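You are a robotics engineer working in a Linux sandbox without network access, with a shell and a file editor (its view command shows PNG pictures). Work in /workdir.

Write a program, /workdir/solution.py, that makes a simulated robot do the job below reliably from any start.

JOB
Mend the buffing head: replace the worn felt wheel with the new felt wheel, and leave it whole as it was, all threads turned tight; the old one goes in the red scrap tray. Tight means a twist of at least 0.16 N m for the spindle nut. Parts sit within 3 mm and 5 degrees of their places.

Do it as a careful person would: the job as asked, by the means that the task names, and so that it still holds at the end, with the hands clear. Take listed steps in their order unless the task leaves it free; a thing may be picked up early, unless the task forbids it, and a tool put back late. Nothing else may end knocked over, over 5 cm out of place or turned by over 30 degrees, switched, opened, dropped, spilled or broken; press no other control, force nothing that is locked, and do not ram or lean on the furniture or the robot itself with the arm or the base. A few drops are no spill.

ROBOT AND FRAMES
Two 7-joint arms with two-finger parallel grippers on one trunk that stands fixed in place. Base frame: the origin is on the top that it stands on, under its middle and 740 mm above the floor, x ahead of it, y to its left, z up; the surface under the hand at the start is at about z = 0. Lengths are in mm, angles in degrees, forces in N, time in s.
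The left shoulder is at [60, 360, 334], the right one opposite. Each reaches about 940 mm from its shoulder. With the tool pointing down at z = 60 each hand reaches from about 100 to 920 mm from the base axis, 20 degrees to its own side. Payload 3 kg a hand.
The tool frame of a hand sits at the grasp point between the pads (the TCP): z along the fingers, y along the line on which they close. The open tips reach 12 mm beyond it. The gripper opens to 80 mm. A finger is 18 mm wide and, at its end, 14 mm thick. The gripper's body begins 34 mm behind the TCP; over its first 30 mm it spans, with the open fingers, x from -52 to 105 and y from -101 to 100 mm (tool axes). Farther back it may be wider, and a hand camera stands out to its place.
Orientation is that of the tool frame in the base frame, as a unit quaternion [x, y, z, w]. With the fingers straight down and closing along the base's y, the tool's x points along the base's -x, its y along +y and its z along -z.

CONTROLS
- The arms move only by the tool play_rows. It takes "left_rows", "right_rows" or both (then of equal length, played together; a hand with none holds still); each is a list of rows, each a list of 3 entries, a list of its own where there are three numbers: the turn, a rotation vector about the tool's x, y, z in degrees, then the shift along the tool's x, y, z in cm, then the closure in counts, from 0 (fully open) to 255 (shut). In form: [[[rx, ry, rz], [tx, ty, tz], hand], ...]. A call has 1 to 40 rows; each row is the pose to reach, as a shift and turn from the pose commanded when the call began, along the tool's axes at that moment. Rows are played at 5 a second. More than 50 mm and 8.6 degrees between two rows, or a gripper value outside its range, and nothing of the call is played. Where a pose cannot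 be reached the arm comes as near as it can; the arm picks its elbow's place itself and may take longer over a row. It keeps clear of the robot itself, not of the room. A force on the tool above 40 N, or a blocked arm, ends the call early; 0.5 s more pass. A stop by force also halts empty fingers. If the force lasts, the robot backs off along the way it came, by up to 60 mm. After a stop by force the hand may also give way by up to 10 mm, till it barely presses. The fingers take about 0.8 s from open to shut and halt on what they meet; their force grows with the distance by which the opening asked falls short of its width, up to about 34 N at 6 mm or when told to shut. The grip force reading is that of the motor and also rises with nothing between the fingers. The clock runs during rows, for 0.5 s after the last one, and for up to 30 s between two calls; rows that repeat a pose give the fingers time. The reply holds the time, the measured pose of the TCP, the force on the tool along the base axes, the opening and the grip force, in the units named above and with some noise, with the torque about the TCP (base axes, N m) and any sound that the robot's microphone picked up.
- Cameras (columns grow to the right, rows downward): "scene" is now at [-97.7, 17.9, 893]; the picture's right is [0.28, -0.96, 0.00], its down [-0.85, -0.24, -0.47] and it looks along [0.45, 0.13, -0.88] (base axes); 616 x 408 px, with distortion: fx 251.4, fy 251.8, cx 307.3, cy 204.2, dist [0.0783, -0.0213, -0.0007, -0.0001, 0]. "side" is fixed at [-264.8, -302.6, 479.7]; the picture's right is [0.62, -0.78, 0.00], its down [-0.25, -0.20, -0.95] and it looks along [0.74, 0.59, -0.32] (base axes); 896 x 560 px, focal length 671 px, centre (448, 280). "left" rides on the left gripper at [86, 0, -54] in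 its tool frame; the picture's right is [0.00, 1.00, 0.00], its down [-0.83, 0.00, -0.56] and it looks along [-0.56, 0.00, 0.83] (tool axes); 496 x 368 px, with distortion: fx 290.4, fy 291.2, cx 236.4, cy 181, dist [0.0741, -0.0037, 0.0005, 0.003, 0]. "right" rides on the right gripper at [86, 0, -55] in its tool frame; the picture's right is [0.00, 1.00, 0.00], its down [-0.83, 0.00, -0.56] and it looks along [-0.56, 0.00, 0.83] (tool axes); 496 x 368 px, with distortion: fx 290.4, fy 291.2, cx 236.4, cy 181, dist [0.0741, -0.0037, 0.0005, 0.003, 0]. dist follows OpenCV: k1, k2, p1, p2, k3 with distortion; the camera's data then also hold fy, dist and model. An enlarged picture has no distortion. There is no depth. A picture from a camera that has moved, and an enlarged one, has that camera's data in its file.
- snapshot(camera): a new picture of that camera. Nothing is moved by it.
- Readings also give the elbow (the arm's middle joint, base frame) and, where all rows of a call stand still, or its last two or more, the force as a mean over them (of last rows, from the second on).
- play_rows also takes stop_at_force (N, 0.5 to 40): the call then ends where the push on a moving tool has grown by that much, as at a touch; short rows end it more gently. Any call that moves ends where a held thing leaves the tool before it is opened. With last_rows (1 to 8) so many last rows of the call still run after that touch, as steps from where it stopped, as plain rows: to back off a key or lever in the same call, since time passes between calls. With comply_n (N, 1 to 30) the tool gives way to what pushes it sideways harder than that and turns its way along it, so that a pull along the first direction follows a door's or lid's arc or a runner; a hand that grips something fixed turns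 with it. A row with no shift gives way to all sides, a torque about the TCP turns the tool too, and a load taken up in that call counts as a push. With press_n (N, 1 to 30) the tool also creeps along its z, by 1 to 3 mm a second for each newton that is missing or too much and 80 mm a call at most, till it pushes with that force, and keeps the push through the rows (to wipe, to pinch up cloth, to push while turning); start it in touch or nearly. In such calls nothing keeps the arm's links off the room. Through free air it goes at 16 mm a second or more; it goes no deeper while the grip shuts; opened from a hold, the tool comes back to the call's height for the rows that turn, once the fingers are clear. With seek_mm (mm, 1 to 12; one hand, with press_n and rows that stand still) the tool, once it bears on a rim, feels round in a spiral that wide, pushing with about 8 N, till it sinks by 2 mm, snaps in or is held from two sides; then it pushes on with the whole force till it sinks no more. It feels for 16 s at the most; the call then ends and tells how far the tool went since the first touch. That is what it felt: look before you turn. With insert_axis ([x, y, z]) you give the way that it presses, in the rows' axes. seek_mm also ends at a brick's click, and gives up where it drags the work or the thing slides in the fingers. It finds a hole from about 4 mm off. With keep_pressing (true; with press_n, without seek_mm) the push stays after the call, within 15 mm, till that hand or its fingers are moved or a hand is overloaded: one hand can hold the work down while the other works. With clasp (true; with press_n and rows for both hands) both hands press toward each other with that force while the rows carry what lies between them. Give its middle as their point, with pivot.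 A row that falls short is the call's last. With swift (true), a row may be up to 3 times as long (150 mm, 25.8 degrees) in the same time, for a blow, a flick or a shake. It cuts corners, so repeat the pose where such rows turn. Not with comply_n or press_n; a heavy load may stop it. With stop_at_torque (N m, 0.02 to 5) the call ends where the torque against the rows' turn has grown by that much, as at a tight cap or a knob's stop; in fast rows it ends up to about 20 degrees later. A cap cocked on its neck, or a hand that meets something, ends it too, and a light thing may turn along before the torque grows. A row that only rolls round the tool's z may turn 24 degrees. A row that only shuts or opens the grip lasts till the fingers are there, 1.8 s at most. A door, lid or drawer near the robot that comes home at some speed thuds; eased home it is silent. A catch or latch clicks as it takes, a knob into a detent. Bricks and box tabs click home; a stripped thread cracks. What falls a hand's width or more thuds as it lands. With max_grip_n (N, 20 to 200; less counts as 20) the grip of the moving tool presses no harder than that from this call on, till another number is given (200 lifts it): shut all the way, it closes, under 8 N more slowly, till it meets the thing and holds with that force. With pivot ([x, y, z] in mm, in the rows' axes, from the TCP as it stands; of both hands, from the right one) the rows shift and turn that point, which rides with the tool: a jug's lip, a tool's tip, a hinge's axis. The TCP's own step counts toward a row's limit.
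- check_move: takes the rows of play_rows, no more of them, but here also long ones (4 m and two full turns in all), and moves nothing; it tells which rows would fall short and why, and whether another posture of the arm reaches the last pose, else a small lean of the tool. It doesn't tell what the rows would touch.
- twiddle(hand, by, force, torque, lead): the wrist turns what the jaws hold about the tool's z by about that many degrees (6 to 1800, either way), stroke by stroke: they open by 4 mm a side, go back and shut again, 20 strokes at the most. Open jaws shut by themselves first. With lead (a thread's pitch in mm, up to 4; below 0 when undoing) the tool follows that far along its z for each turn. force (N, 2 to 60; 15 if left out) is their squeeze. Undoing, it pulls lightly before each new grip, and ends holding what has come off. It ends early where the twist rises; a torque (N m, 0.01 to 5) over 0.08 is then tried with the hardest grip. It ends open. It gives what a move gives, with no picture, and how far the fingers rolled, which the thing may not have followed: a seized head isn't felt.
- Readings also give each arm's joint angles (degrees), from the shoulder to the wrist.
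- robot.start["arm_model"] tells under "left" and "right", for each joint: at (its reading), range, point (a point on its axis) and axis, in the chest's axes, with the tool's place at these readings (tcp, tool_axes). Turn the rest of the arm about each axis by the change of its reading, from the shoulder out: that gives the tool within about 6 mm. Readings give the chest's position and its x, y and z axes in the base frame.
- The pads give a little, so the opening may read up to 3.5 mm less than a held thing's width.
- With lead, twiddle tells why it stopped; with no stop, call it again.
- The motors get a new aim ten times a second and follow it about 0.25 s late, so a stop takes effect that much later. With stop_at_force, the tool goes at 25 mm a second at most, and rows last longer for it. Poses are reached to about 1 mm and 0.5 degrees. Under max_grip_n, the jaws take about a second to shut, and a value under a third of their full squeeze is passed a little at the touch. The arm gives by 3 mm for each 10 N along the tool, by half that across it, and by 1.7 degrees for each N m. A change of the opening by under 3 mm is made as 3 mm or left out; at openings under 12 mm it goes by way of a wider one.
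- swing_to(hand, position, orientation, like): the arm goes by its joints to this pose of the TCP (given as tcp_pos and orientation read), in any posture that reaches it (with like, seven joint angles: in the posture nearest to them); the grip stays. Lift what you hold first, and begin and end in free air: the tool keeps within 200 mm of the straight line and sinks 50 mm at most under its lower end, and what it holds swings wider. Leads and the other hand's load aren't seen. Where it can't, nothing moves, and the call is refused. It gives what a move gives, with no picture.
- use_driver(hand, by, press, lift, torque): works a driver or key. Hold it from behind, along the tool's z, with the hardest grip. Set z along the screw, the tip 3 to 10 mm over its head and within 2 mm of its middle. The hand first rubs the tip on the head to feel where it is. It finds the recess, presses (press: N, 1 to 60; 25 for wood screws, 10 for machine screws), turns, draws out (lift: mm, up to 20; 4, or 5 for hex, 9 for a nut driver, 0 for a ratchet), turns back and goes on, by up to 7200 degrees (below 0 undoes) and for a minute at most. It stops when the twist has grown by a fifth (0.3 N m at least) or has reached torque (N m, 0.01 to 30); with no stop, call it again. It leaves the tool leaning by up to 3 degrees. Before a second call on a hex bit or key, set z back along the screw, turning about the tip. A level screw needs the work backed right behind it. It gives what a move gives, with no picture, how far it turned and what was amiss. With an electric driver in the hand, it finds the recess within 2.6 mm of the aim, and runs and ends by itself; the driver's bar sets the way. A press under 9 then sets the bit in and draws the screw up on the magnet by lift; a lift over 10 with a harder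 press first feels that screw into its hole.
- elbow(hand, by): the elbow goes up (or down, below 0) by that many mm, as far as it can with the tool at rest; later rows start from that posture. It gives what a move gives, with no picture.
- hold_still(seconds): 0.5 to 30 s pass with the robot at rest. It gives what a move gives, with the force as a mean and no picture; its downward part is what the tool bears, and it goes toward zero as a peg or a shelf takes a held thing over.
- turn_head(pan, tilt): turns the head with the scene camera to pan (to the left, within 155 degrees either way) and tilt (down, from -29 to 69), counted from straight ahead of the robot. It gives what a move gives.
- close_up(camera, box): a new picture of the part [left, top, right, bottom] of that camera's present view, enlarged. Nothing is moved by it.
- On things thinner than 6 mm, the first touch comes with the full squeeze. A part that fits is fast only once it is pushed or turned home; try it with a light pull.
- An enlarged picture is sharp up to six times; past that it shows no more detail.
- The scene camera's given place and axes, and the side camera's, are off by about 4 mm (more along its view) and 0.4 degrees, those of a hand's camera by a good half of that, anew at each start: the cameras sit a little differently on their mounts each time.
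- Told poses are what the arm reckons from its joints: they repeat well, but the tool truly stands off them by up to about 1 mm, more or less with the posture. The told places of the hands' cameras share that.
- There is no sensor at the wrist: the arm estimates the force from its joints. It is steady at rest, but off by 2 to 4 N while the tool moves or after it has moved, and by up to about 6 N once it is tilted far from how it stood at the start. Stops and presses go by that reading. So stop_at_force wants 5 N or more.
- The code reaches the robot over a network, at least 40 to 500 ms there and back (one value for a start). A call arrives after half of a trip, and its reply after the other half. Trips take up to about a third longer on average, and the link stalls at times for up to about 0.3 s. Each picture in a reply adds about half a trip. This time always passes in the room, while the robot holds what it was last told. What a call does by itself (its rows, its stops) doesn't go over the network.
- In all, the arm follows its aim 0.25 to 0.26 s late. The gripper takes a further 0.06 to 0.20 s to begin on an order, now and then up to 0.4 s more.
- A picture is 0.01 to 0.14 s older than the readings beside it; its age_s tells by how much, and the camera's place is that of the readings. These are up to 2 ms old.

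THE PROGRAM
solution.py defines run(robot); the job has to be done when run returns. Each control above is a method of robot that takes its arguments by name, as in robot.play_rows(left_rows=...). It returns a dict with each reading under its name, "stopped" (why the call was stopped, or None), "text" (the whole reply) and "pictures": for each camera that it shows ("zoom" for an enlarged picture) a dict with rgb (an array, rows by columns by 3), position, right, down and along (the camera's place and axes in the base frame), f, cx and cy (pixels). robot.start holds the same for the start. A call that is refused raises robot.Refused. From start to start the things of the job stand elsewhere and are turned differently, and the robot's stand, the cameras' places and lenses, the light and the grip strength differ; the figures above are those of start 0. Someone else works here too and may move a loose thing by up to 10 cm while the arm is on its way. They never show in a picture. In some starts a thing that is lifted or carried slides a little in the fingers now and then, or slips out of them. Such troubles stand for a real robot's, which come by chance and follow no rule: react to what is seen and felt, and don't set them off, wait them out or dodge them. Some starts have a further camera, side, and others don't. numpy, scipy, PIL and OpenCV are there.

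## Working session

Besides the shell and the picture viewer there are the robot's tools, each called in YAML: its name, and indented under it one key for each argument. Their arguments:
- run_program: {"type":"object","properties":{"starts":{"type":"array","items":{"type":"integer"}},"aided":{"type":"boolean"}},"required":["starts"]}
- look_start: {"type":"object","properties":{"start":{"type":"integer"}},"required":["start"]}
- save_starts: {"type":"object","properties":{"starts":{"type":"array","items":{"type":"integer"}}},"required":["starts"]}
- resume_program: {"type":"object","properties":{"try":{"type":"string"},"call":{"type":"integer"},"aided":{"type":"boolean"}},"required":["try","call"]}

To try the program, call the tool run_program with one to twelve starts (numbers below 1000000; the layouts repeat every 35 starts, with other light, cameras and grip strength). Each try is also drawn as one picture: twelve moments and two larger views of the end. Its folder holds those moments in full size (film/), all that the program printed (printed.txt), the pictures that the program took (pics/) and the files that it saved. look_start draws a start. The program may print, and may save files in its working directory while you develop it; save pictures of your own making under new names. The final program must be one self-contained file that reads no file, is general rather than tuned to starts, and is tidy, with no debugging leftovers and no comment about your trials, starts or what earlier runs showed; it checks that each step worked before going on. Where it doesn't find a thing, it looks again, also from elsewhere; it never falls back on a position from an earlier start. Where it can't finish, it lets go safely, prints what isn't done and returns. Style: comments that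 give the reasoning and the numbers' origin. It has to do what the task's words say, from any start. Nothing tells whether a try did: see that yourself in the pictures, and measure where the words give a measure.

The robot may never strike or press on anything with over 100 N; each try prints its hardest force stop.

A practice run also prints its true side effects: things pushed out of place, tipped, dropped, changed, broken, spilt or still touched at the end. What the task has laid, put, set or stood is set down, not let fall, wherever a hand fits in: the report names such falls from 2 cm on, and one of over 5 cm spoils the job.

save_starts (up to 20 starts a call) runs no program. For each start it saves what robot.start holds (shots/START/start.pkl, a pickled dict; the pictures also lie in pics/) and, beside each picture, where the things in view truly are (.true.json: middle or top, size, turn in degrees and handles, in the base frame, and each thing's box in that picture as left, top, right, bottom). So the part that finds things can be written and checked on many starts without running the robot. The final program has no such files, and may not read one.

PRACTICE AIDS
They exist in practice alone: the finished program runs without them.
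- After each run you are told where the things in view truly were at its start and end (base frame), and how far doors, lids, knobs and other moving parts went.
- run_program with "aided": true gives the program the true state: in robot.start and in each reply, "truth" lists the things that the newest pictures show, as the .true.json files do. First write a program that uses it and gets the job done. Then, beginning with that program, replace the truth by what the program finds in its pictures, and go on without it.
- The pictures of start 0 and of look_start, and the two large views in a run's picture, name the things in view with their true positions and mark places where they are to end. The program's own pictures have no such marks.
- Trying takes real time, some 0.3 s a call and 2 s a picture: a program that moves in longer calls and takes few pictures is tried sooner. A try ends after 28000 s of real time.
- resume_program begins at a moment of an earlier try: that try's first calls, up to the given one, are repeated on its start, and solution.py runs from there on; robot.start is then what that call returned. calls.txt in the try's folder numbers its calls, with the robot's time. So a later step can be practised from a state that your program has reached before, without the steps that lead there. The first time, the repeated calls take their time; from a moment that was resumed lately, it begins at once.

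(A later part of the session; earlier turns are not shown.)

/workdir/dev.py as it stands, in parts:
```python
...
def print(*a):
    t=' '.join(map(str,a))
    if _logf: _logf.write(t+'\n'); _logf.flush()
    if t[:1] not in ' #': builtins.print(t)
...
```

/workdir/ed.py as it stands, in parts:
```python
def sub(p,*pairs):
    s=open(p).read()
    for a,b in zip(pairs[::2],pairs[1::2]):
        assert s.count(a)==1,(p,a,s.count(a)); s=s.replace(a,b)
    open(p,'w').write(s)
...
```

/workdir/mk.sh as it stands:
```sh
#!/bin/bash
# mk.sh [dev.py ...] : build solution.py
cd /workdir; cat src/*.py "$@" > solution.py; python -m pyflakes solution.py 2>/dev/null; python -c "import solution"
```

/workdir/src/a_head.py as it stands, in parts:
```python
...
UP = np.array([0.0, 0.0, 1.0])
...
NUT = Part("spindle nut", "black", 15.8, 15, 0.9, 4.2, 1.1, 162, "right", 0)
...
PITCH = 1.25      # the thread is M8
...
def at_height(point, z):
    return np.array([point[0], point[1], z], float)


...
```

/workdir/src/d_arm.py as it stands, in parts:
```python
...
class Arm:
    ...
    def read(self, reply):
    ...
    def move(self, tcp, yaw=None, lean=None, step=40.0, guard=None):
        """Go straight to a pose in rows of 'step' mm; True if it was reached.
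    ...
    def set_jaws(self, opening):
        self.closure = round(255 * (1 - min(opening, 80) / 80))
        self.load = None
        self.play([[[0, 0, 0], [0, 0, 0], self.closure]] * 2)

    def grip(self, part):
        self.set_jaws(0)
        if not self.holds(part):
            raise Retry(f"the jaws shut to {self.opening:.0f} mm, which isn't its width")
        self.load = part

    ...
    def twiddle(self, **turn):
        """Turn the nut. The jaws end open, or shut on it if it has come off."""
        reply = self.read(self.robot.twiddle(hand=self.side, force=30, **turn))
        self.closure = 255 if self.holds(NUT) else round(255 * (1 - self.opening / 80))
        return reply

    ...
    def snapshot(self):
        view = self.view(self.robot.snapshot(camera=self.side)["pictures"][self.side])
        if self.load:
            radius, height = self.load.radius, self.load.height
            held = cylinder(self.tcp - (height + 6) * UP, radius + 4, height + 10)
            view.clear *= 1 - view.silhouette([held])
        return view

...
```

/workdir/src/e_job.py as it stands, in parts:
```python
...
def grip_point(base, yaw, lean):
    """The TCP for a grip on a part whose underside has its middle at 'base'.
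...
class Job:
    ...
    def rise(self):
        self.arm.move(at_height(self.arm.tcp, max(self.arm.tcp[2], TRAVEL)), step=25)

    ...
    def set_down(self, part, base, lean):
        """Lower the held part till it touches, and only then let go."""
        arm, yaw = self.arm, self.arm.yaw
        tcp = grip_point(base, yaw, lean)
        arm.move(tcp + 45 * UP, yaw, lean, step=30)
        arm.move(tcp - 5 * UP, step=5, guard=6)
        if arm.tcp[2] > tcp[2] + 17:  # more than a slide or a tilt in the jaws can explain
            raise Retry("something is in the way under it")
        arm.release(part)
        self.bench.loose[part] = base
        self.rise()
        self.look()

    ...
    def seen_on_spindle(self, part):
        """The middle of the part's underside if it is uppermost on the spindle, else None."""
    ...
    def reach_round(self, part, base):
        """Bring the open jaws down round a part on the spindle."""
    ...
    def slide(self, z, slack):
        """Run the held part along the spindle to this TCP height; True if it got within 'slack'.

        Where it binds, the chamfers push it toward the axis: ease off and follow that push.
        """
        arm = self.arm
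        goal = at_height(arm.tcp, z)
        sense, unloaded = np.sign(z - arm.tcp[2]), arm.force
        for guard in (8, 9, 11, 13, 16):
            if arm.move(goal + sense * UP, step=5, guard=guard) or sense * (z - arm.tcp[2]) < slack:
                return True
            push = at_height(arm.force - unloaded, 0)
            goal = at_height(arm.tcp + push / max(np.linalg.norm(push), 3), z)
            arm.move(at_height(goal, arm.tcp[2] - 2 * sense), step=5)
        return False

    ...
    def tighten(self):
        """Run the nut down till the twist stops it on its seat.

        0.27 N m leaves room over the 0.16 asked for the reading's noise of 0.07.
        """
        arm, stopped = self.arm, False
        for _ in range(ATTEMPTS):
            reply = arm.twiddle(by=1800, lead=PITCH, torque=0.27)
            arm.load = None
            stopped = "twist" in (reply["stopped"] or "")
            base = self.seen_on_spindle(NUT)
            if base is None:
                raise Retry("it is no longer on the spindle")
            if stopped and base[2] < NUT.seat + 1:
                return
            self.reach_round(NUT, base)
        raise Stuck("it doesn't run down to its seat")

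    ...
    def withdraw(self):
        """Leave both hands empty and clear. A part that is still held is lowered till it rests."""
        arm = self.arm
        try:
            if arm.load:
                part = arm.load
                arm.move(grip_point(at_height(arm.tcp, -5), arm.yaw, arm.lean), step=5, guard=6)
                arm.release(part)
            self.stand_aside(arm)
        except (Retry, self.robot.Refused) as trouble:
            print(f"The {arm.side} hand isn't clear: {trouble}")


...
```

```bash
cd /workdir && grep -n -i 'stop\|force' runs/022_start30077/calls.txt | head; grep twiddle runs/022_start30077/calls.txt runs/021_start24885/calls.txt runs/021_start30077/calls.txt; sed -n 8,16p runs/021_start24885/calls.txt; grep -i 'N m' runs/004_start0/printed.txt runs/007_start0/printed.txt | cut -c1-400 | head; diff <(cut -d' ' -f1,4- runs/021_start30077/calls.txt) <(cut -d' ' -f1,4- runs/022_start30077/calls.txt) | head -20; sed -n 215,260p runs/022_start30077/calls.txt | tr '\n' ';'
```

```text
runs/022_start30077/calls.txt:13 88.3 s twiddle
runs/022_start30077/calls.txt:21 170.2 s twiddle
runs/022_start30077/calls.txt:29 221.8 s twiddle
runs/022_start30077/calls.txt:205 570.8 s twiddle
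runs/022_start30077/calls.txt:212 647.7 s twiddle
runs/022_start30077/calls.txt:219 684.2 s twiddle
runs/021_start24885/calls.txt:14 85.8 s twiddle
runs/021_start24885/calls.txt:22 168.4 s twiddle
runs/021_start24885/calls.txt:30 220.6 s twiddle
runs/021_start24885/calls.txt:208 594.0 s twiddle
runs/021_start24885/calls.txt:215 670.1 s twiddle
runs/021_start24885/calls.txt:222 706.7 s twiddle
runs/021_start30077/calls.txt:13 100.0 s twiddle
runs/021_start30077/calls.txt:21 182.2 s twiddle
runs/021_start30077/calls.txt:29 219.6 s twiddle
runs/021_start30077/calls.txt:208 575.8 s twiddle
runs/021_start30077/calls.txt:215 652.6 s twiddle
runs/021_start30077/calls.txt:222 688.9 s twiddle
8 15.5 s check_move
9 18.6 s play_rows
10 20.2 s play_rows
11 20.4 s snapshot
12 22.1 s play_rows
13 23.8 s play_rows
14 85.8 s twiddle
15 86.9 s play_rows
16 88.5 s elbow
runs/004_start0/printed.txt:{'stopped': None, 'text': 'taken', 'taken': '', 'truth': [{'name': 'new felt wheel', 'centre': [278.0, 64.0, 10.0], 'size': [56.0, 56.0, 20.0], 'yaw': 58.0, 'tilt': 0, 'foot_top_z': [0.0, 20.0]}, {'name': 'spacer collar', 'centre': [365.0, 210.0, 126.0], 'size': [24.0, 24.0, 16.0], 'yaw': -90.0, 'tilt': 0, 'foot_top_z': [118.0, 134.0]}, {'name': 'cotton mop', 'centre': 
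runs/004_start0/printed.txt:   T cotton mop [365.0, 210.0, 143.0] -90.0 0
runs/004_start0/printed.txt:   T cotton mop [365.0, 210.0, 143.0] -90.0 0
runs/007_start0/printed.txt:   T cotton mop [229.0, -61.0, 224.0] -90.0 0
runs/007_start0/printed.txt:   T cotton mop [230.0, -60.0, 9.0] -90.0 0
152,156c152,156
< 152 elbow
< 153 play_rows
< 154 snapshot
< 155 play_rows
< 156 snapshot
---
> 152 play_rows
> 153 snapshot
> 154 play_rows
> 155 snapshot
> 156 play_rows
161,162c161,162
< 161 play_rows
< 162 close_up
---
> 161 close_up
> 162 play_rows
169,170c169,170
< 169 play_rows
215 653.6 s play_rows;216 653.8 s snapshot;217 655.5 s play_rows;218 656.9 s play_rows;219 684.2 s twiddle;220 685.2 s play_rows;221 686.5 s elbow;222 689.2 s play_rows;223 690.2 s play_rows;224 690.4 s snapshot;225 690.8 s snapshot;226 696.1 s play_rows;227 698.3 s play_rows;228 698.5 s snapshot;229 699.0 s close_up;230 701.3 s play_rows;231 702.8 s elbow;232 707.3 s play_rows;233 708.4 s play_rows;234 708.6 s snapshot;235 710.2 s play_rows;236 711.9 s play_rows;237 713.8 s play_rows;238 715.0 s hold_still;239 716.1 s hold_still;240 717.3 s hold_still;241 718.5 s hold_still;242 719.7 s hold_still;243 721.1 s play_rows;244 723.0 s play_rows;245 724.2 s hold_still;246 725.4 s hold_still;247 726.6 s hold_still;248 727.8 s hold_still;249 728.9 s hold_still;250 729.8 s play_rows;251 731.7 s play_rows;252 732.9 s hold_still;253 734.0 s hold_still;254 735.2 s hold_still;255 736.4 s hold_still;256 737.6 s hold_still;257 738.5 s play_rows;258 740.4 s play_rows;259 741.6 s hold_still;260 742.8 s hold_still;
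```

```bash
cd /workdir && cat > tq2.py <<'EOF'
import numpy as np
from scipy.spatial.transform import Rotation
def run(robot):
    def yaw(r):
        a=Rotation.from_quat(r['right_orientation']).as_matrix(); return np.degrees(np.arctan2(-a[0,1],a[1,1]))
    r=robot.play_rows(right_rows=[[[0,0,0],[0,0,0],100]]*3); print('open',r['right_ft_torque'],r['right_tcp_pos'])
    r=robot.play_rows(right_rows=[[[0,0,0],[0,0,0],255]]*2); print('shut',r['right_ft_torque'],r['right_gripper_width'],r['right_gripper_force'])
    y0=yaw(r)
    for sign,n in ((-1,20),(1,26)):
        out=[]
        for i in range(n):
            r=robot.play_rows(right_rows=[[[0,0,sign*3],[0,0,0],255]])
            t=[x for x in r['truth'] if x['name']=='spindle nut'] if r.get('truth') else []
            out.append('%.0f:%.2f%s'%(((yaw(r)-y0+180)%360-180),r['right_ft_torque'][2],'!'+r['stopped'] if r['stopped'] else ''))
        print('loosen' if sign<0 else 'tighten',' '.join(out))
    print(r['text'])
EOF
cp tq2.py solution.py
```

```text
(no output)
```

resume_program:
  try: "021_start24885"
  call: 13
  aided: true

```text
start 24885: the program ran to its end; ended at 70 s after 48 calls; force stops 0; side effects: buff nut is still touched; picture: runs/023_start24885/film.png
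truly, at the start (base frame, mm): new felt wheel middle [278.0, 64.0, 10.0], turned 58.0 degrees; spacer collar middle [365.0, 210.0, 126.0], turned -90.0 degrees; cotton mop middle [365.0, 210.0, 143.0], turned -90.0 degrees; clamping flange middle [365.0, 210.0, 157.0], turned -90.0 degrees; spindle nut middle [365.0, 210.0, 169.0], turned -90.0 degrees; worn felt wheel middle [365.0, 210.0, 108.0], turned -90.0 degrees; red scrap tray top [309.0, 380.0, 4.0], turned -57.0 degrees; red scrap tray middle [309.0, 380.0, 15.0], turned -57.0 degrees; buffing head leaflet middle [586.0, 186.0, 133.0], turned -100.0 degrees
truly, at the end (base frame, mm): new felt wheel middle [278.0, 64.0, 10.0], turned 58.0 degrees; spacer collar middle [365.0, 210.0, 126.0], turned -90.0 degrees; cotton mop middle [365.0, 210.0, 143.0], turned -90.0 degrees; clamping flange middle [365.0, 210.0, 157.0], turned -90.0 degrees; spindle nut middle [365.0, 210.0, 169.0], turned -90.0 degrees; worn felt wheel middle [365.0, 210.0, 108.0], turned -90.0 degrees; red scrap tray top [309.0, 380.0, 4.0], turned -57.0 degrees; buffing head leaflet middle [586.0, 186.0, 133.0], turned -100.0 degrees; red scrap tray middle [309.0, 380.0, 15.0], turned -57.0 degrees; display cradle middle [85.0, 115.0, 11.0], turned -85.0 degrees
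open [0.02, 0.13, -0.06] [364.3, 208.7, 175.7]
shut [0.05, 0.13, -0.07] 31.4 39.5
loosen 2:-0.29 5:-0.36 8:-0.32 11:-0.24 14:-0.23 17:-0.20 20:-0.17 23:-0.21 27:-0.12 30:0.00 33:-0.07 36:-0.12 39:-0.14 42:-0.03 45:-0.06 47:-0.01 51:-0.06 54:0.03 57:-0.07 60:-0.15
tighten 57:-0.03 54:-0.08 51:-0.04 48:-0.06 45:-0.10 42:0.00 39:0.00 36:-0.15 33:0.01 30:-0.13 27:0.04 24:0.06 21:-0.03 18:0.08 15:0.09 12:0.19 9:0.25 6:0.29 3:0.18 0:0.25 -3:0.28 -6:0.27 -9:0.19 -12:0.05 -15:0.02 -17:0.32
t: 69.6
left_tcp_pos: [390.5, 490.7, 398.4]
left_orientation: [-0.002, 1.0, -0.003, -0.002]
left_force: [1.5, -0.3, -0.3]
left_ft_torque: [-0.1, 0.23, -0.08]
left_gripper_width: 80.0
left_gripper_force: 0.1
left_joint angles: [-24.4, -36.8, 2.2, 143.3, 1.7, 73.8, -23.0]
left_elbow: [-51.2, 306.0, 637.0]
right_tcp_pos: [364.3, 208.8, 175.8]
right_orientation: [-0.383, 0.924, -0.001, 0.003]
right_force: [1.5, -0.7, 0.6]
right_ft_torque: [0.14, 0.08, 0.32]
right_gripper_width: 30.4
right_gripper_force: 40.2
right_joint angles: [36.1, 30.1, 28.6, 104.7, -18.7, 49.6, 28.7]
right_elbow: [215.0, -198.0, 571.1]
right joints allow a turn about the tool's z of: [100.0, -260.0]
chest position: [-0.1, -0.1, 334.1]
chest axes: [[1.0, 0.0, 0.0], [0.0, 1.0, 0.0], [0.0, 0.0, 1.0]]
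head pan, tilt: [29.8, 62.1]
```

resume_program:
  try: "021_start24885"
  call: 222
  aided: true

```text
start 24885: the program ran to its end; ended at 602 s after 48 calls; force stops 0; side effects: none; picture: runs/024_start24885/film.png
truly, at the start (base frame, mm): new felt wheel middle [278.0, 64.0, 10.0], turned 58.0 degrees; spacer collar middle [365.0, 210.0, 126.0], turned -90.0 degrees; cotton mop middle [365.0, 210.0, 143.0], turned -90.0 degrees; clamping flange middle [365.0, 210.0, 157.0], turned -90.0 degrees; spindle nut middle [365.0, 210.0, 169.0], turned -90.0 degrees; worn felt wheel middle [365.0, 210.0, 108.0], turned -90.0 degrees; red scrap tray top [309.0, 380.0, 4.0], turned -57.0 degrees; red scrap tray middle [309.0, 380.0, 15.0], turned -57.0 degrees; buffing head leaflet middle [586.0, 186.0, 133.0], turned -100.0 degrees
truly, at the end (base frame, mm): new felt wheel middle [365.0, 210.0, 108.0], turned 85.0 degrees; spacer collar middle [365.0, 210.0, 126.0], turned -92.0 degrees; cotton mop middle [365.0, 210.0, 143.0], turned -92.0 degrees; clamping flange middle [179.0, 132.0, 5.0], turned 25.0 degrees; spindle nut middle [369.0, -35.0, 8.0], turned 153.0 degrees; worn felt wheel middle [319.0, 385.0, 14.0], turned -43.0 degrees; red scrap tray top [309.0, 380.0, 4.0], turned -57.0 degrees; buffing head leaflet middle [586.0, 186.0, 133.0], turned -100.0 degrees; red scrap tray middle [309.0, 380.0, 15.0], turned -57.0 degrees; display cradle middle [85.0, 115.0, 11.0], turned -85.0 degrees
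open [0.1, -0.02, -0.03] [369.2, 208.2, 208.4]
shut [0.11, 0.01, -0.03] 0.0 29.9
loosen 3:-0.09 6:-0.05 9:-0.09 12:-0.10 15:-0.10 18:-0.05 21:-0.06 24:-0.07 27:-0.01 30:-0.08 33:-0.08 36:-0.04 39:-0.04 42:-0.11 45:-0.10 48:-0.01 47:-0.03 48:0.00 48:-0.03 48:-0.03
tighten 45:-0.07 42:-0.13 39:0.05 36:-0.09 33:-0.08 30:-0.15 27:-0.11 24:-0.08 21:-0.14 18:-0.02 15:-0.11 12:0.02 9:-0.09 6:-0.01 3:0.01 -0:-0.07 -3:-0.07 -6:-0.07 -9:-0.06 -12:-0.03 -15:-0.08 -18:-0.09 -21:-0.06 -24:-0.04 -27:-0.01 -30:-0.09
t: 602.2
left_tcp_pos: [390.4, 489.8, 402.8]
left_orientation: [0.0, 1.0, 0.0, -0.001]
left_force: [-0.2, -0.6, 0.6]
left_ft_torque: [-0.06, -0.03, -0.1]
left_gripper_width: 44.2
left_gripper_force: 0.1
left_joint angles: [-21.9, -37.1, 0.4, 143.0, 0.2, 74.2, -21.7]
left_elbow: [-55.2, 313.0, 636.0]
right_tcp_pos: [367.3, 207.3, 207.5]
right_orientation: [0.902, 0.431, -0.001, 0.004]
right_force: [2.0, -2.4, 0.2]
right_ft_torque: [0.32, 0.33, -0.09]
right_gripper_width: 0.0
right_gripper_force: 29.9
right_joint angles: [1.5, 79.8, 92.5, 98.1, -79.6, 91.5, -131.2]
right_elbow: [368.0, -269.9, 393.0]
right joints allow a turn about the tool's z of: [270.0, -70.0]
chest position: [-0.1, -0.1, 334.1]
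chest axes: [[1.0, 0.0, 0.0], [0.0, 1.0, 0.0], [0.0, 0.0, 1.0]]
head pan, tilt: [29.8, 62.1]
```

```bash
cd /workdir && cat > tq.py <<'EOF'


# ===== development: measure the finished nut's torque =====
_withdraw = Job.withdraw
def _measure(job):
    robot=job.robot
    base = job.seen_on_spindle(NUT)
    job.reach_round(NUT, base)
    arm = job.arm
    def nut():
        r=robot.snapshot(camera='right'); return [x['yaw'] for x in r['truth'] if x['name']=='spindle nut']
    y0=arm.yaw; n0=nut()
    arm.grip(NUT)
    def sweep(sign,n):
        out=[]
        for i in range(n):
            r=arm.read(robot.play_rows(right_rows=[[[0,0,sign*3],[0,0,0],255]]))
            out.append('%.0f:%.2f'%(arm.yaw-y0,r['right_ft_torque'][2]))
        print('TQ','loosen' if sign<0 else 'tighten',' '.join(out),'nut',nut())
    print('TQ nut',n0)
    sweep(-1,18); sweep(1,18); sweep(1,10)
    arm.set_jaws(NUT.opening)
    job.rise()
    _withdraw(job)
Job.withdraw = _measure
EOF
./mk.sh dev.py tq.py
```

```text
(no output)
```

run_program:
  starts: [30077,24885,23620,21017,33977,35278]
  aided: true

```text
start 30077: the program ran to its end; ended at 775 s after 306 calls; force stops 0; side effects: none; picture: runs/025_start30077/film.png
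truly, at the start (base frame, mm): new felt wheel middle [358.0, 83.0, 10.0], turned -39.0 degrees; spacer collar middle [365.0, 210.0, 126.0], turned -90.0 degrees; cotton mop middle [365.0, 210.0, 143.0], turned -90.0 degrees; clamping flange middle [365.0, 210.0, 157.0], turned -90.0 degrees; spindle nut middle [365.0, 210.0, 169.0], turned -90.0 degrees; worn felt wheel middle [365.0, 210.0, 108.0], turned -90.0 degrees; red scrap tray top [337.0, 400.0, 4.0], turned -68.0 degrees; buffing head leaflet middle [572.0, 255.0, 133.0], turned -83.0 degrees
truly, at the end (base frame, mm): new felt wheel middle [365.0, 210.0, 108.0], turned 7.0 degrees; spacer collar middle [365.0, 210.0, 126.0], turned -101.0 degrees; cotton mop middle [365.0, 210.0, 143.0], turned -86.0 degrees; clamping flange middle [365.0, 210.0, 157.0], turned -91.0 degrees; spindle nut middle [365.0, 210.0, 169.0], turned 166.0 degrees; worn felt wheel middle [339.0, 399.0, 14.0], turned -41.0 degrees; red scrap tray top [337.0, 400.0, 4.0], turned -68.0 degrees; sunglasses leaflet middle [629.0, -480.0, 133.0], turned -90.0 degrees; red scrap tray middle [337.0, 400.0, 15.0], turned -68.0 degrees; buffing head leaflet middle [572.0, 255.0, 133.0], turned -83.0 degrees; lens rest middle [355.0, -680.0, 12.0], turned -90.0 degrees; black sunglass front middle [355.0, -265.0, 24.0], turned -90.0 degrees; brown sunglass front middle [429.0, -265.0, 24.0], turned -90.0 degrees
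The new wheel is on, the nut is tight and the worn wheel lies in the tray.
TQ nut [172.0]
TQ loosen 2:-0.23 5:-0.18 9:-0.15 12:-0.01 14:0.02 18:-0.05 21:0.16 24:0.09 27:-0.01 30:-0.01 33:0.17 36:0.11 39:0.12 42:0.13 45:-0.15 48:0.02 51:0.10 54:0.07 nut [-138.0]
TQ tighten 51:0.08 48:0.18 45:0.08 42:0.06 39:0.02 36:-0.02 33:0.02 30:0.07 27:0.10 24:0.12 21:0.00 18:0.08 15:0.29 12:0.40 9:0.30 6:0.28 3:0.23 0:0.31 nut [169.0]
TQ tighten -3:0.37 -5:0.86 -8:0.64 -11:0.59 -14:0.65 -17:0.51 -21:0.44 -24:0.37 -27:0.23 -30:0.30 nut [166.0]
END t=775 calls=306

start 24885: the program ran to its end; ended at 779 s after 293 calls; force stops 0; side effects: none; picture: runs/025_start24885/film.png
truly, at the start (base frame, mm): new felt wheel middle [278.0, 64.0, 10.0], turned 58.0 degrees; spacer collar middle [365.0, 210.0, 126.0], turned -90.0 degrees; cotton mop middle [365.0, 210.0, 143.0], turned -90.0 degrees; clamping flange middle [365.0, 210.0, 157.0], turned -90.0 degrees; spindle nut middle [365.0, 210.0, 169.0], turned -90.0 degrees; worn felt wheel middle [365.0, 210.0, 108.0], turned -90.0 degrees; red scrap tray top [309.0, 380.0, 4.0], turned -57.0 degrees; red scrap tray middle [309.0, 380.0, 15.0], turned -57.0 degrees; buffing head leaflet middle [586.0, 186.0, 133.0], turned -100.0 degrees
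truly, at the end (base frame, mm): new felt wheel middle [365.0, 210.0, 108.0], turned 84.0 degrees; spacer collar middle [365.0, 210.0, 126.0], turned -94.0 degrees; cotton mop middle [365.0, 210.0, 143.0], turned -90.0 degrees; clamping flange middle [365.0, 210.0, 157.0], turned -90.0 degrees; spindle nut middle [365.0, 210.0, 169.0], turned 167.0 degrees; worn felt wheel middle [311.0, 381.0, 14.0], turned -36.0 degrees; red scrap tray top [309.0, 380.0, 4.0], turned -57.0 degrees; sunglasses leaflet middle [629.0, -480.0, 133.0], turned -90.0 degrees; red scrap tray middle [309.0, 380.0, 15.0], turned -57.0 degrees; lens rest middle [355.0, -680.0, 12.0], turned -90.0 degrees; black sunglass front middle [355.0, -265.0, 24.0], turned -90.0 degrees; brown sunglass front middle [429.0, -265.0, 24.0], turned -90.0 degrees
The new wheel is on, the nut is tight and the worn wheel lies in the tray.
TQ nut [173.0]
TQ loosen 3:-0.11 6:-0.30 9:-0.29 12:-0.25 15:-0.18 18:-0.13 21:-0.19 24:-0.11 27:-0.02 30:-0.11 33:-0.10 36:-0.08 39:-0.14 42:-0.01 45:-0.10 48:-0.11 51:-0.11 54:-0.10 nut [-138.0]
TQ tighten 51:0.05 48:0.01 45:-0.01 42:-0.03 39:-0.06 36:-0.02 33:-0.08 30:-0.09 27:-0.11 24:0.05 21:0.02 18:0.04 15:-0.07 12:0.10 10:0.17 6:0.16 4:0.15 1:0.12 nut [168.0]
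TQ tighten -2:0.41 -5:0.52 -8:0.49 -11:0.41 -14:0.34 -17:0.25 -20:0.30 -24:0.22 -27:0.01 -29:0.36 nut [167.0]
END t=778 calls=293

start 23620: the program ran to its end; ended at 774 s after 294 calls; force stops 0; side effects: none; picture: runs/025_start23620/film.png
truly, at the start (base frame, mm): new felt wheel middle [206.0, 114.0, 10.0], turned -112.0 degrees; spacer collar middle [365.0, 260.0, 126.0], turned -90.0 degrees; cotton mop middle [365.0, 260.0, 143.0], turned -90.0 degrees; clamping flange middle [365.0, 260.0, 157.0], turned -90.0 degrees; spindle nut middle [365.0, 260.0, 169.0], turned -90.0 degrees; worn felt wheel middle [365.0, 260.0, 108.0], turned -90.0 degrees; red scrap tray top [304.0, 471.0, 4.0], turned -124.0 degrees; buffing head leaflet middle [557.0, 231.0, 133.0], turned -103.0 degrees; red scrap tray middle [304.0, 471.0, 15.0], turned -124.0 degrees
truly, at the end (base frame, mm): new felt wheel middle [365.0, 260.0, 108.0], turned -71.0 degrees; spacer collar middle [365.0, 260.0, 126.0], turned -91.0 degrees; cotton mop middle [365.0, 260.0, 143.0], turned -90.0 degrees; clamping flange middle [365.0, 260.0, 157.0], turned -91.0 degrees; spindle nut middle [365.0, 260.0, 169.0], turned 148.0 degrees; worn felt wheel middle [313.0, 465.0, 14.0], turned -95.0 degrees; red scrap tray top [304.0, 471.0, 4.0], turned -124.0 degrees; sunglasses leaflet middle [629.0, -430.0, 133.0], turned -90.0 degrees; red scrap tray middle [304.0, 471.0, 15.0], turned -124.0 degrees; lens rest middle [355.0, -630.0, 12.0], turned -90.0 degrees; buffing head leaflet middle [557.0, 231.0, 133.0], turned -103.0 degrees; black right-hand plug-in temple middle [436.0, -788.0, 79.0], turned -90.0 degrees
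The new wheel is on, the nut is tight and the worn wheel lies in the tray.
TQ nut [148.0]
TQ loosen 3:-0.12 6:-0.13 9:-0.22 12:-0.21 15:-0.19 18:-0.15 21:-0.11 24:-0.11 27:-0.08 30:-0.10 33:-0.04 36:0.05 39:0.01 42:-0.05 45:0.02 48:0.02 51:0.02 54:-0.05 nut [-166.0]
TQ tighten 51:0.01 48:0.05 45:0.01 42:-0.02 39:0.04 36:0.08 33:0.14 31:0.13 28:0.12 25:0.13 21:0.19 19:0.26 16:0.29 12:0.29 10:0.21 7:0.60 4:0.67 1:0.51 nut [148.0]
TQ tighten -2:0.47 -5:0.42 -8:0.28 -11:0.33 -14:0.14 -18:0.04 -20:0.41 -23:0.71 -26:0.75 -29:0.54 nut [148.0]
END t=774 calls=294

start 21017: the program ran to its end; ended at 775 s after 318 calls; force stops 0; side effects: none; picture: runs/025_start21017/film.png
truly, at the start (base frame, mm): new felt wheel middle [276.0, 122.0, 10.0], turned 137.0 degrees; spacer collar middle [265.0, 260.0, 126.0], turned -90.0 degrees; cotton mop middle [265.0, 260.0, 143.0], turned -90.0 degrees; clamping flange middle [265.0, 260.0, 157.0], turned -90.0 degrees; spindle nut middle [265.0, 260.0, 169.0], turned -90.0 degrees; worn felt wheel middle [265.0, 260.0, 108.0], turned -90.0 degrees; red scrap tray top [131.0, 160.0, 4.0], turned 34.0 degrees; buffing head leaflet middle [467.0, 383.0, 133.0], turned -81.0 degrees; brown sunglass front middle [329.0, -215.0, 24.0], turned -90.0 degrees
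truly, at the end (base frame, mm): new felt wheel middle [265.0, 260.0, 108.0], turned 173.0 degrees; spacer collar middle [265.0, 260.0, 126.0], turned -91.0 degrees; cotton mop middle [265.0, 260.0, 143.0], turned -91.0 degrees; clamping flange middle [265.0, 260.0, 157.0], turned -91.0 degrees; spindle nut middle [265.0, 260.0, 169.0], turned 166.0 degrees; worn felt wheel middle [138.0, 152.0, 14.0], turned -50.0 degrees; red scrap tray top [131.0, 160.0, 4.0], turned 34.0 degrees; buffing head leaflet middle [467.0, 383.0, 133.0], turned -81.0 degrees; sunglasses leaflet middle [529.0, -430.0, 133.0], turned -90.0 degrees; lens rest middle [255.0, -630.0, 12.0], turned -90.0 degrees; black right-hand plug-in temple middle [336.0, -788.0, 79.0], turned -90.0 degrees
The new wheel is on, the nut is tight and the worn wheel lies in the tray.
TQ nut [166.0]
TQ loosen 3:-0.21 5:-0.18 8:-0.20 12:-0.19 15:-0.14 18:-0.07 21:0.00 23:-0.07 27:0.12 30:0.05 33:0.08 36:0.14 39:0.02 42:0.09 45:0.01 48:-0.06 51:0.05 54:0.11 nut [-140.0]
TQ tighten 51:0.11 48:-0.05 45:0.02 42:0.08 39:0.01 36:0.13 33:0.00 30:0.14 27:0.08 24:0.14 21:0.14 18:0.15 15:0.25 12:0.34 9:0.21 7:0.32 4:0.32 0:0.38 nut [167.0]
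TQ tighten -2:0.46 -5:0.34 -8:0.20 -11:0.65 -14:0.68 -16:0.84 -20:0.68 -23:0.72 -26:0.40 -29:0.45 nut [166.0]
END t=775 calls=318

start 33977: the program ran to its end; ended at 746 s after 293 calls; force stops 0; side effects: none; picture: runs/025_start33977/film.png
truly, at the start (base frame, mm): new felt wheel middle [318.0, 17.0, 10.0], turned -48.0 degrees; spacer collar middle [365.0, 210.0, 126.0], turned -90.0 degrees; cotton mop middle [365.0, 210.0, 143.0], turned -90.0 degrees; clamping flange middle [365.0, 210.0, 157.0], turned -90.0 degrees; spindle nut middle [365.0, 210.0, 169.0], turned -90.0 degrees; worn felt wheel middle [365.0, 210.0, 108.0], turned -90.0 degrees; red scrap tray top [275.0, 353.0, 4.0], turned -70.0 degrees; buffing head leaflet middle [593.0, 241.0, 133.0], turned -83.0 degrees; red scrap tray middle [275.0, 353.0, 15.0], turned -70.0 degrees
truly, at the end (base frame, mm): new felt wheel middle [365.0, 210.0, 108.0], turned -21.0 degrees; spacer collar middle [365.0, 210.0, 126.0], turned -90.0 degrees; cotton mop middle [365.0, 210.0, 143.0], turned -90.0 degrees; clamping flange middle [365.0, 210.0, 157.0], turned -99.0 degrees; spindle nut middle [365.0, 210.0, 169.0], turned 166.0 degrees; worn felt wheel middle [286.0, 357.0, 14.0], turned -37.0 degrees; red scrap tray top [275.0, 353.0, 4.0], turned -70.0 degrees; sunglasses leaflet middle [629.0, -480.0, 133.0], turned -90.0 degrees; red scrap tray middle [275.0, 353.0, 15.0], turned -70.0 degrees; lens rest middle [355.0, -680.0, 12.0], turned -90.0 degrees; black sunglass front middle [355.0, -265.0, 24.0], turned -90.0 degrees; brown sunglass front middle [429.0, -265.0, 24.0], turned -90.0 degrees; buffing head leaflet middle [593.0, 241.0, 133.0], turned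 -83.0 degrees
The new wheel is on, the nut is tight and the worn wheel lies in the tray.
TQ nut [173.0]
TQ loosen 3:0.18 6:-0.12 9:-0.03 12:0.08 15:0.04 18:-0.06 21:0.04 24:0.00 28:0.01 30:0.05 33:0.13 36:0.03 39:0.08 42:0.15 45:0.20 48:0.06 51:0.01 54:0.04 nut [-138.0]
TQ tighten 51:0.07 48:0.08 45:0.09 42:0.15 39:0.16 36:0.20 33:0.19 30:0.24 27:0.21 24:0.14 21:0.14 18:0.22 15:0.29 13:0.34 10:0.47 7:0.40 4:0.40 0:0.38 nut [168.0]
TQ tighten -2:0.51 -4:0.82 -8:0.63 -11:0.66 -14:0.55 -17:0.37 -20:0.43 -23:0.37 -27:0.13 -29:0.37 nut [166.0]
END t=746 calls=293

start 35278: the program ran to its end; ended at 869 s after 295 calls; force stops 1, the hardest at 40 N; side effects: none; picture: runs/025_start35278/film.png
truly, at the start (base frame, mm): new felt wheel middle [355.0, 36.0, 10.0], turned -63.0 degrees; spacer collar middle [365.0, 210.0, 126.0], turned -90.0 degrees; cotton mop middle [365.0, 210.0, 143.0], turned -90.0 degrees; clamping flange middle [365.0, 210.0, 157.0], turned -90.0 degrees; spindle nut middle [365.0, 210.0, 169.0], turned -90.0 degrees; worn felt wheel middle [365.0, 210.0, 108.0], turned -90.0 degrees; red scrap tray top [278.0, 381.0, 4.0], turned -126.0 degrees; buffing head leaflet middle [613.0, 133.0, 133.0], turned -95.0 degrees; red scrap tray middle [278.0, 381.0, 15.0], turned -126.0 degrees
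truly, at the end (base frame, mm): new felt wheel middle [365.0, 210.0, 108.0], turned -42.0 degrees; spacer collar middle [365.0, 210.0, 126.0], turned -91.0 degrees; cotton mop middle [365.0, 210.0, 143.0], turned -89.0 degrees; clamping flange middle [365.0, 210.0, 157.0], turned -90.0 degrees; spindle nut middle [365.0, 210.0, 169.0], turned -175.0 degrees; worn felt wheel middle [288.0, 376.0, 14.0], turned -91.0 degrees; red scrap tray top [277.0, 381.0, 4.0], turned -126.0 degrees; sunglasses leaflet middle [629.0, -480.0, 133.0], turned -90.0 degrees; red scrap tray middle [277.0, 381.0, 15.0], turned -126.0 degrees; lens rest middle [355.0, -680.0, 12.0], turned -90.0 degrees; black sunglass front middle [355.0, -265.0, 24.0], turned -90.0 degrees; brown sunglass front middle [429.0, -265.0, 24.0], turned -90.0 degrees
The new wheel is on, the nut is tight and the worn wheel lies in the tray.
TQ nut [-175.0]
TQ loosen 3:-0.28 6:-0.18 9:-0.17 12:-0.15 15:-0.10 18:-0.24 21:-0.11 24:-0.05 27:-0.12 30:-0.06 33:0.00 36:0.02 39:-0.07 42:-0.12 45:0.00 48:-0.01 51:-0.03 54:0.00 nut [-121.0]
TQ tighten 51:0.02 48:-0.03 45:0.00 42:-0.09 39:-0.15 36:0.12 33:0.03 30:0.11 27:-0.01 24:-0.08 21:0.09 19:0.12 15:0.17 13:-0.04 10:0.17 7:0.22 4:0.25 1:0.40 nut [-174.0]
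TQ tighten -2:0.24 -5:0.17 -9:0.11 -11:0.40 -14:0.64 -17:0.67 -20:0.56 -23:0.45 -26:0.42 -29:0.36 nut [-175.0]
END t=869 calls=295
```

```bash
cd /workdir && grep -h 'TEXT' runs/025_*/log.txt | grep -v 'fall short' | cut -c1-200 | head; grep -n -B14 -A22 'STOP.*\(40\|above\|over\)' runs/025_start35278/log.txt | cut -c1-230 | head -120; grep -h STOP runs/025_*/log.txt | sed 's/#[0-9]*//; s/[0-9.]\+/N/g' | sort | uniq -c
```

```text
      #5 TEXT right hand out of reach, approached as far as the arm can: row 1
      #16 TEXT right hand out of reach, approached as far as the arm can: row 1
      #24 TEXT right hand out of reach, approached as far as the arm can: row 1
      #33 TEXT right hand out of reach, approached as far as the arm can: row 1
      #35 TEXT right hand out of reach, approached as far as the arm can: row 1
      #109 TEXT left hand out of reach, approached as far as the arm can: row 1
      #247 TEXT right hand out of reach, approached as far as the arm can: row 1
      #259 TEXT right hand out of reach, approached as far as the arm can: row 1
      #5 TEXT right hand out of reach, approached as far as the arm can: row 1
      #16 TEXT right hand out of reach, approached as far as the arm can: row 1
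68-   #59   r move [364.2, 209.7, 215.0] -> err [0.5, 0.5, 0.1] yaw 61.8 lean 0.1 F [0.3, 1.1, -1.9] w 54.1  [49, 25, 15, 104, -8, 53, 5]
69-   #61 FIT mop dof1 from [364.2, 209.7, 173.8] -> [364.2, 209.7, 152.7] pitch 0.0 contrast 0.62 shows True | truth ([365.0, 210.0, 143.0], 0)
70-   #62   r move [364.2, 209.7, 168.0] -> err [-0.9, 0.4, -0.8] yaw 61.8 lean 0.1 F [2.6, 1.1, -1.2] w 78.0  
71-   #63   r move [364.2, 209.7, 148.0] -> err [0.6, 0.5, 0.4] yaw 61.8 lean 0.1 F [3.5, 1.0, -1.1] w 78.0  
72-   #64 grip w 57.3 F [3.6, 0.8, -1.2] tcp [364.8, 210.0, 147.9]
73-#64 t=300 slide [205.0, 3]
74-   #65   r move [364.8, 210.0, 206.0] -> err [0.3, -0.7, 0.4] yaw 61.8 lean 0.1 F [0.8, 1.9, -3.2] w 57.3  
75-#65 t=303 park ['mop', 0, 'right', 0]
76-   #66 choose ['right', 0, 77.6] -> [[228.0, -12.0, 0.0], 64.23]
77-   #67   r move [365.1, 209.3, 215.0] -> err [0.0, -0.1, -0.3] yaw 61.8 lean 0.0 F [0.3, 1.2, -3.0] w 57.3  [50, 24, 13, 104, -6, 53, 4]
78-   #68   r move [228.0, -12.0, 215.0] -> err [0.9, -0.8, -0.9] yaw 64.2 lean -0.2 F [2.1, 3.1, -0.9] w 57.3  [49, -18, 16, 157, 7, 40, -5]
79-   #69 look: tray [[278.6, 382.1], 54.46] {'new': [354.1, 32.6, 0.0], 'nut': [226.5, 130.0, 0.0], 'flange': [419.2, -60.1, 0.0]}
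80-#69 t=308 set_down ['mop', [228.0, -12.0, 0.0], 0]
81-   #70   r move [228.0, -12.0, 59.0] -> err [0.3, 0.0, 0.7] yaw 64.6 lean -0.1 F [0.7, 1.8, -2.9] w 57.3  
82:      #71 STOP stopped in row 11 (right hand): the force on the tool passed its limit at 40 N (the readings are from after the stop); the commanded pose is now the m
83-   #71   r move [228.0, -12.0, 9.0] -> err [-0.2, 0.3, 4.9] yaw 64.7 lean 0.0 F [1.7, 2.0, -1.7] w 57.3 SHORT 
84-   #73   r move [227.9, -11.8, 215.0] -> err [-0.4, -0.1, 0.9] yaw 64.7 lean -0.1 F [1.4, 1.0, -1.8] w 71.3  
85-   #74 look: tray [[278.6, 382.1], 54.46] {'new': [353.8, 36.5, 0.0], 'nut': [226.7, 129.2, 0.0], 'flange': [418.7, -60.1, 0.0], 'mop': [227.4, -11.8, 0.0]}
86-#74 t=320 take_off ['collar']
87-   #75   r move [390.0, -489.9, 400.0] -> err [0.3, -0.1, -0.5] yaw -0.2 lean -0.1 F [1.8, 1.9, -2.1] w 71.3  [1, -39, -18, 143, -12, 75, -10]
88-   #76 choose ['left', 38.0, 76] -> [[364.2, 209.7, 98.0], -26.32]
89-   #77   l move [365.9, 208.8, 215.0] -> err [0.3, 0.9, -0.3] yaw -26.4 lean 38.0 F [0.3, 0.4, -1.2] w 80.0  [-4, -2, 30, 138, 0, 82, -1]
90-   #79 FIT collar dof2 from [364.2, 209.7, 134.0] -> [365.2, 210.1, 134.0] pitch 0.0 contrast 0.65 shows True | truth ([365.0, 210.0, 126.0], 0)
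91-   #80   l move [367.0, 209.2, 155.0] -> err [-0.2, 0.4, 0.0] yaw -26.4 lean 38.0 F [0.5, 0.4, 0.1] w 43.9  
92-   #81   l move [367.0, 209.2, 135.0] -> err [0.2, 0.6, -0.3] yaw -26.0 lean 38.1 F [-0.2, 0.0, 0.8] w 43.9  
93-   #82 grip w 23.0 F [-0.1, -0.6, 0.7] tcp [367.1, 209.4, 134.7]
94-#82 t=339 slide [205.0, 3]
95-   #83   l move [367.1, 209.4, 206.0] -> err [-0.2, -0.5, 0.4] yaw -26.0 lean 38.0 F [0.3, -1.5, -2.7] w 23.0  
96-#83 t=343 park ['collar', 38.0, 'left', 38.0]
97-   #84 choose ['left', 38.0, 44] -> [[420.0, 348.0, 0.0], 13.08]
98-   #85   l move [366.9, 208.9, 215.0] -> err [-0.5, 0.0, -0.8] yaw -25.9 lean 38.1 F [0.7, -1.7, -1.9] w 23.0  [-4, -2, 30, 138, 1, 82, 0]
99-   #86   l move [420.0, 348.0, 215.0] -> err [1.2, -0.6, -0.1] yaw 12.6 lean 38.2 F [-1.4, -1.6, 1.2] w 23.0  [-17, 1, 15, 134, 7, 82, 8]
100-   #87 look: tray [[278.5, 381.5], 53.62] {'new': [353.8, 36.5, 0.0], 'nut': [229.6, 134.7, 0.0], 'flange': [418.7, -60.1, 0.0], 'mop': [227.4, -11.8, 0.0]}
101-#87 t=349 set_down ['collar', [420.0, 348.0, 0.0], 38.0]
102-   #88   l move [422.0, 348.4, 62.0] -> err [-0.3, -0.3, 0.0] yaw 13.2 lean 38.0 F [-1.2, -0.1, 0.7] w 23.0  
103-      #89 STOP stopped in row 11 (left hand): the force on the tool changed by as much as was asked; the commanded pose now lies on the row's line, as far along as t
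104-   #89   l move [422.0, 348.4, 12.0] -> err [0.1, -0.1, 4.5] yaw 13.0 lean 38.0 F [-0.2, -1.5, 3.9] w 23.0 SHORT 
      6        STOP it has come off its thread and is still held
     22        STOP stopped in row N (left hand): the force on the tool changed by as much as was asked; the commanded pose now lies on the row's line, as far along as t
     19        STOP stopped in row N (right hand): the force on the tool changed by as much as was asked; the commanded pose now lies on the row's line, as far along as 
     13        STOP stopped in row N (right hand): the force on the tool changed by as much as was asked; the commanded pose now lies on the row's line, as far along as t
      1        STOP stopped in row N (right hand): the force on the tool passed its limit at N N (the readings are from after the stop); the commanded pose is now the m
      6        STOP the twist at the wrist rose to the torque asked for
```

```bash
cd /workdir && cat ed.py && python - <<'EOF'
from ed import *
p='src/e_job.py'
sub(p,'''        0.27 N m leaves room over the 0.16 asked for the reading's noise of 0.07.
''','''        The twist builds up to 0.27 N m over the last 30 degrees, and then the nut stands
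        firm. The reading wavers by up to 0.15, so only 0.45 shows that it got there.
''')
sub(p,'torque=0.27','torque=0.45')
sub(p,'arm.move(tcp - 5 * UP, step=5, guard=6)','arm.move(tcp - 5 * UP, step=3, guard=6)')
sub(p,'arm.move(goal + sense * UP, step=5, guard=guard)','arm.move(goal + sense * UP, step=3, guard=guard)')
sub(p,'arm.move(grip_point(at_height(arm.tcp, -5), arm.yaw, arm.lean), step=5, guard=6)','arm.move(grip_point(at_height(arm.tcp, -5), arm.yaw, arm.lean), step=3, guard=6)')
EOF
cat > tq.py <<'EOF'


# ===== development: measure the finished nut's torque =====
_withdraw = Job.withdraw
def _measure(job):
    robot=job.robot
    base = job.seen_on_spindle(NUT)
    job.reach_round(NUT, base)
    arm = job.arm
    def nut():
        r=robot.snapshot(camera='right'); return [x['yaw'] for x in r['truth'] if x['name']=='spindle nut']
    y0=arm.yaw; n0=nut()
    arm.grip(NUT)
    def sweep(sign,n):
        out=[]
        for i in range(n):
            r=arm.read(robot.play_rows(right_rows=[[[0,0,sign*3],[0,0,0],255]]))
            out.append('%.0f:%.2f'%(arm.yaw-y0,r['right_ft_torque'][2]))
        print('TQ','loosen' if sign<0 else 'tighten',' '.join(out),'grip',r['right_gripper_force'],'nut',nut())
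    print('TQ nut',n0)
    sweep(1,10)
    arm.set_jaws(NUT.opening)
    r=arm.twiddle(by=1800,lead=PITCH,torque=2.0)
    print('TQ big',r['stopped'],r['fingers rolled'],r['strokes'],[l for l in r['text'].split('\n') if not l.startswith(('left','right','chest','head'))],nut())
    arm.set_jaws(NUT.opening)
    job.rise()
    _withdraw(job)
Job.withdraw = _measure
EOF
./mk.sh dev.py tq.py
```

```text
def sub(p,*pairs):
    s=open(p).read()
    for a,b in zip(pairs[::2],pairs[1::2]):
        assert s.count(a)==1,(p,a,s.count(a)); s=s.replace(a,b)
    open(p,'w').write(s)
def between(p,a,b,new):
    s=open(p).read(); i=s.index(a); j=s.index(b,i); open(p,'w').write(s[:i]+new+s[j:])
```

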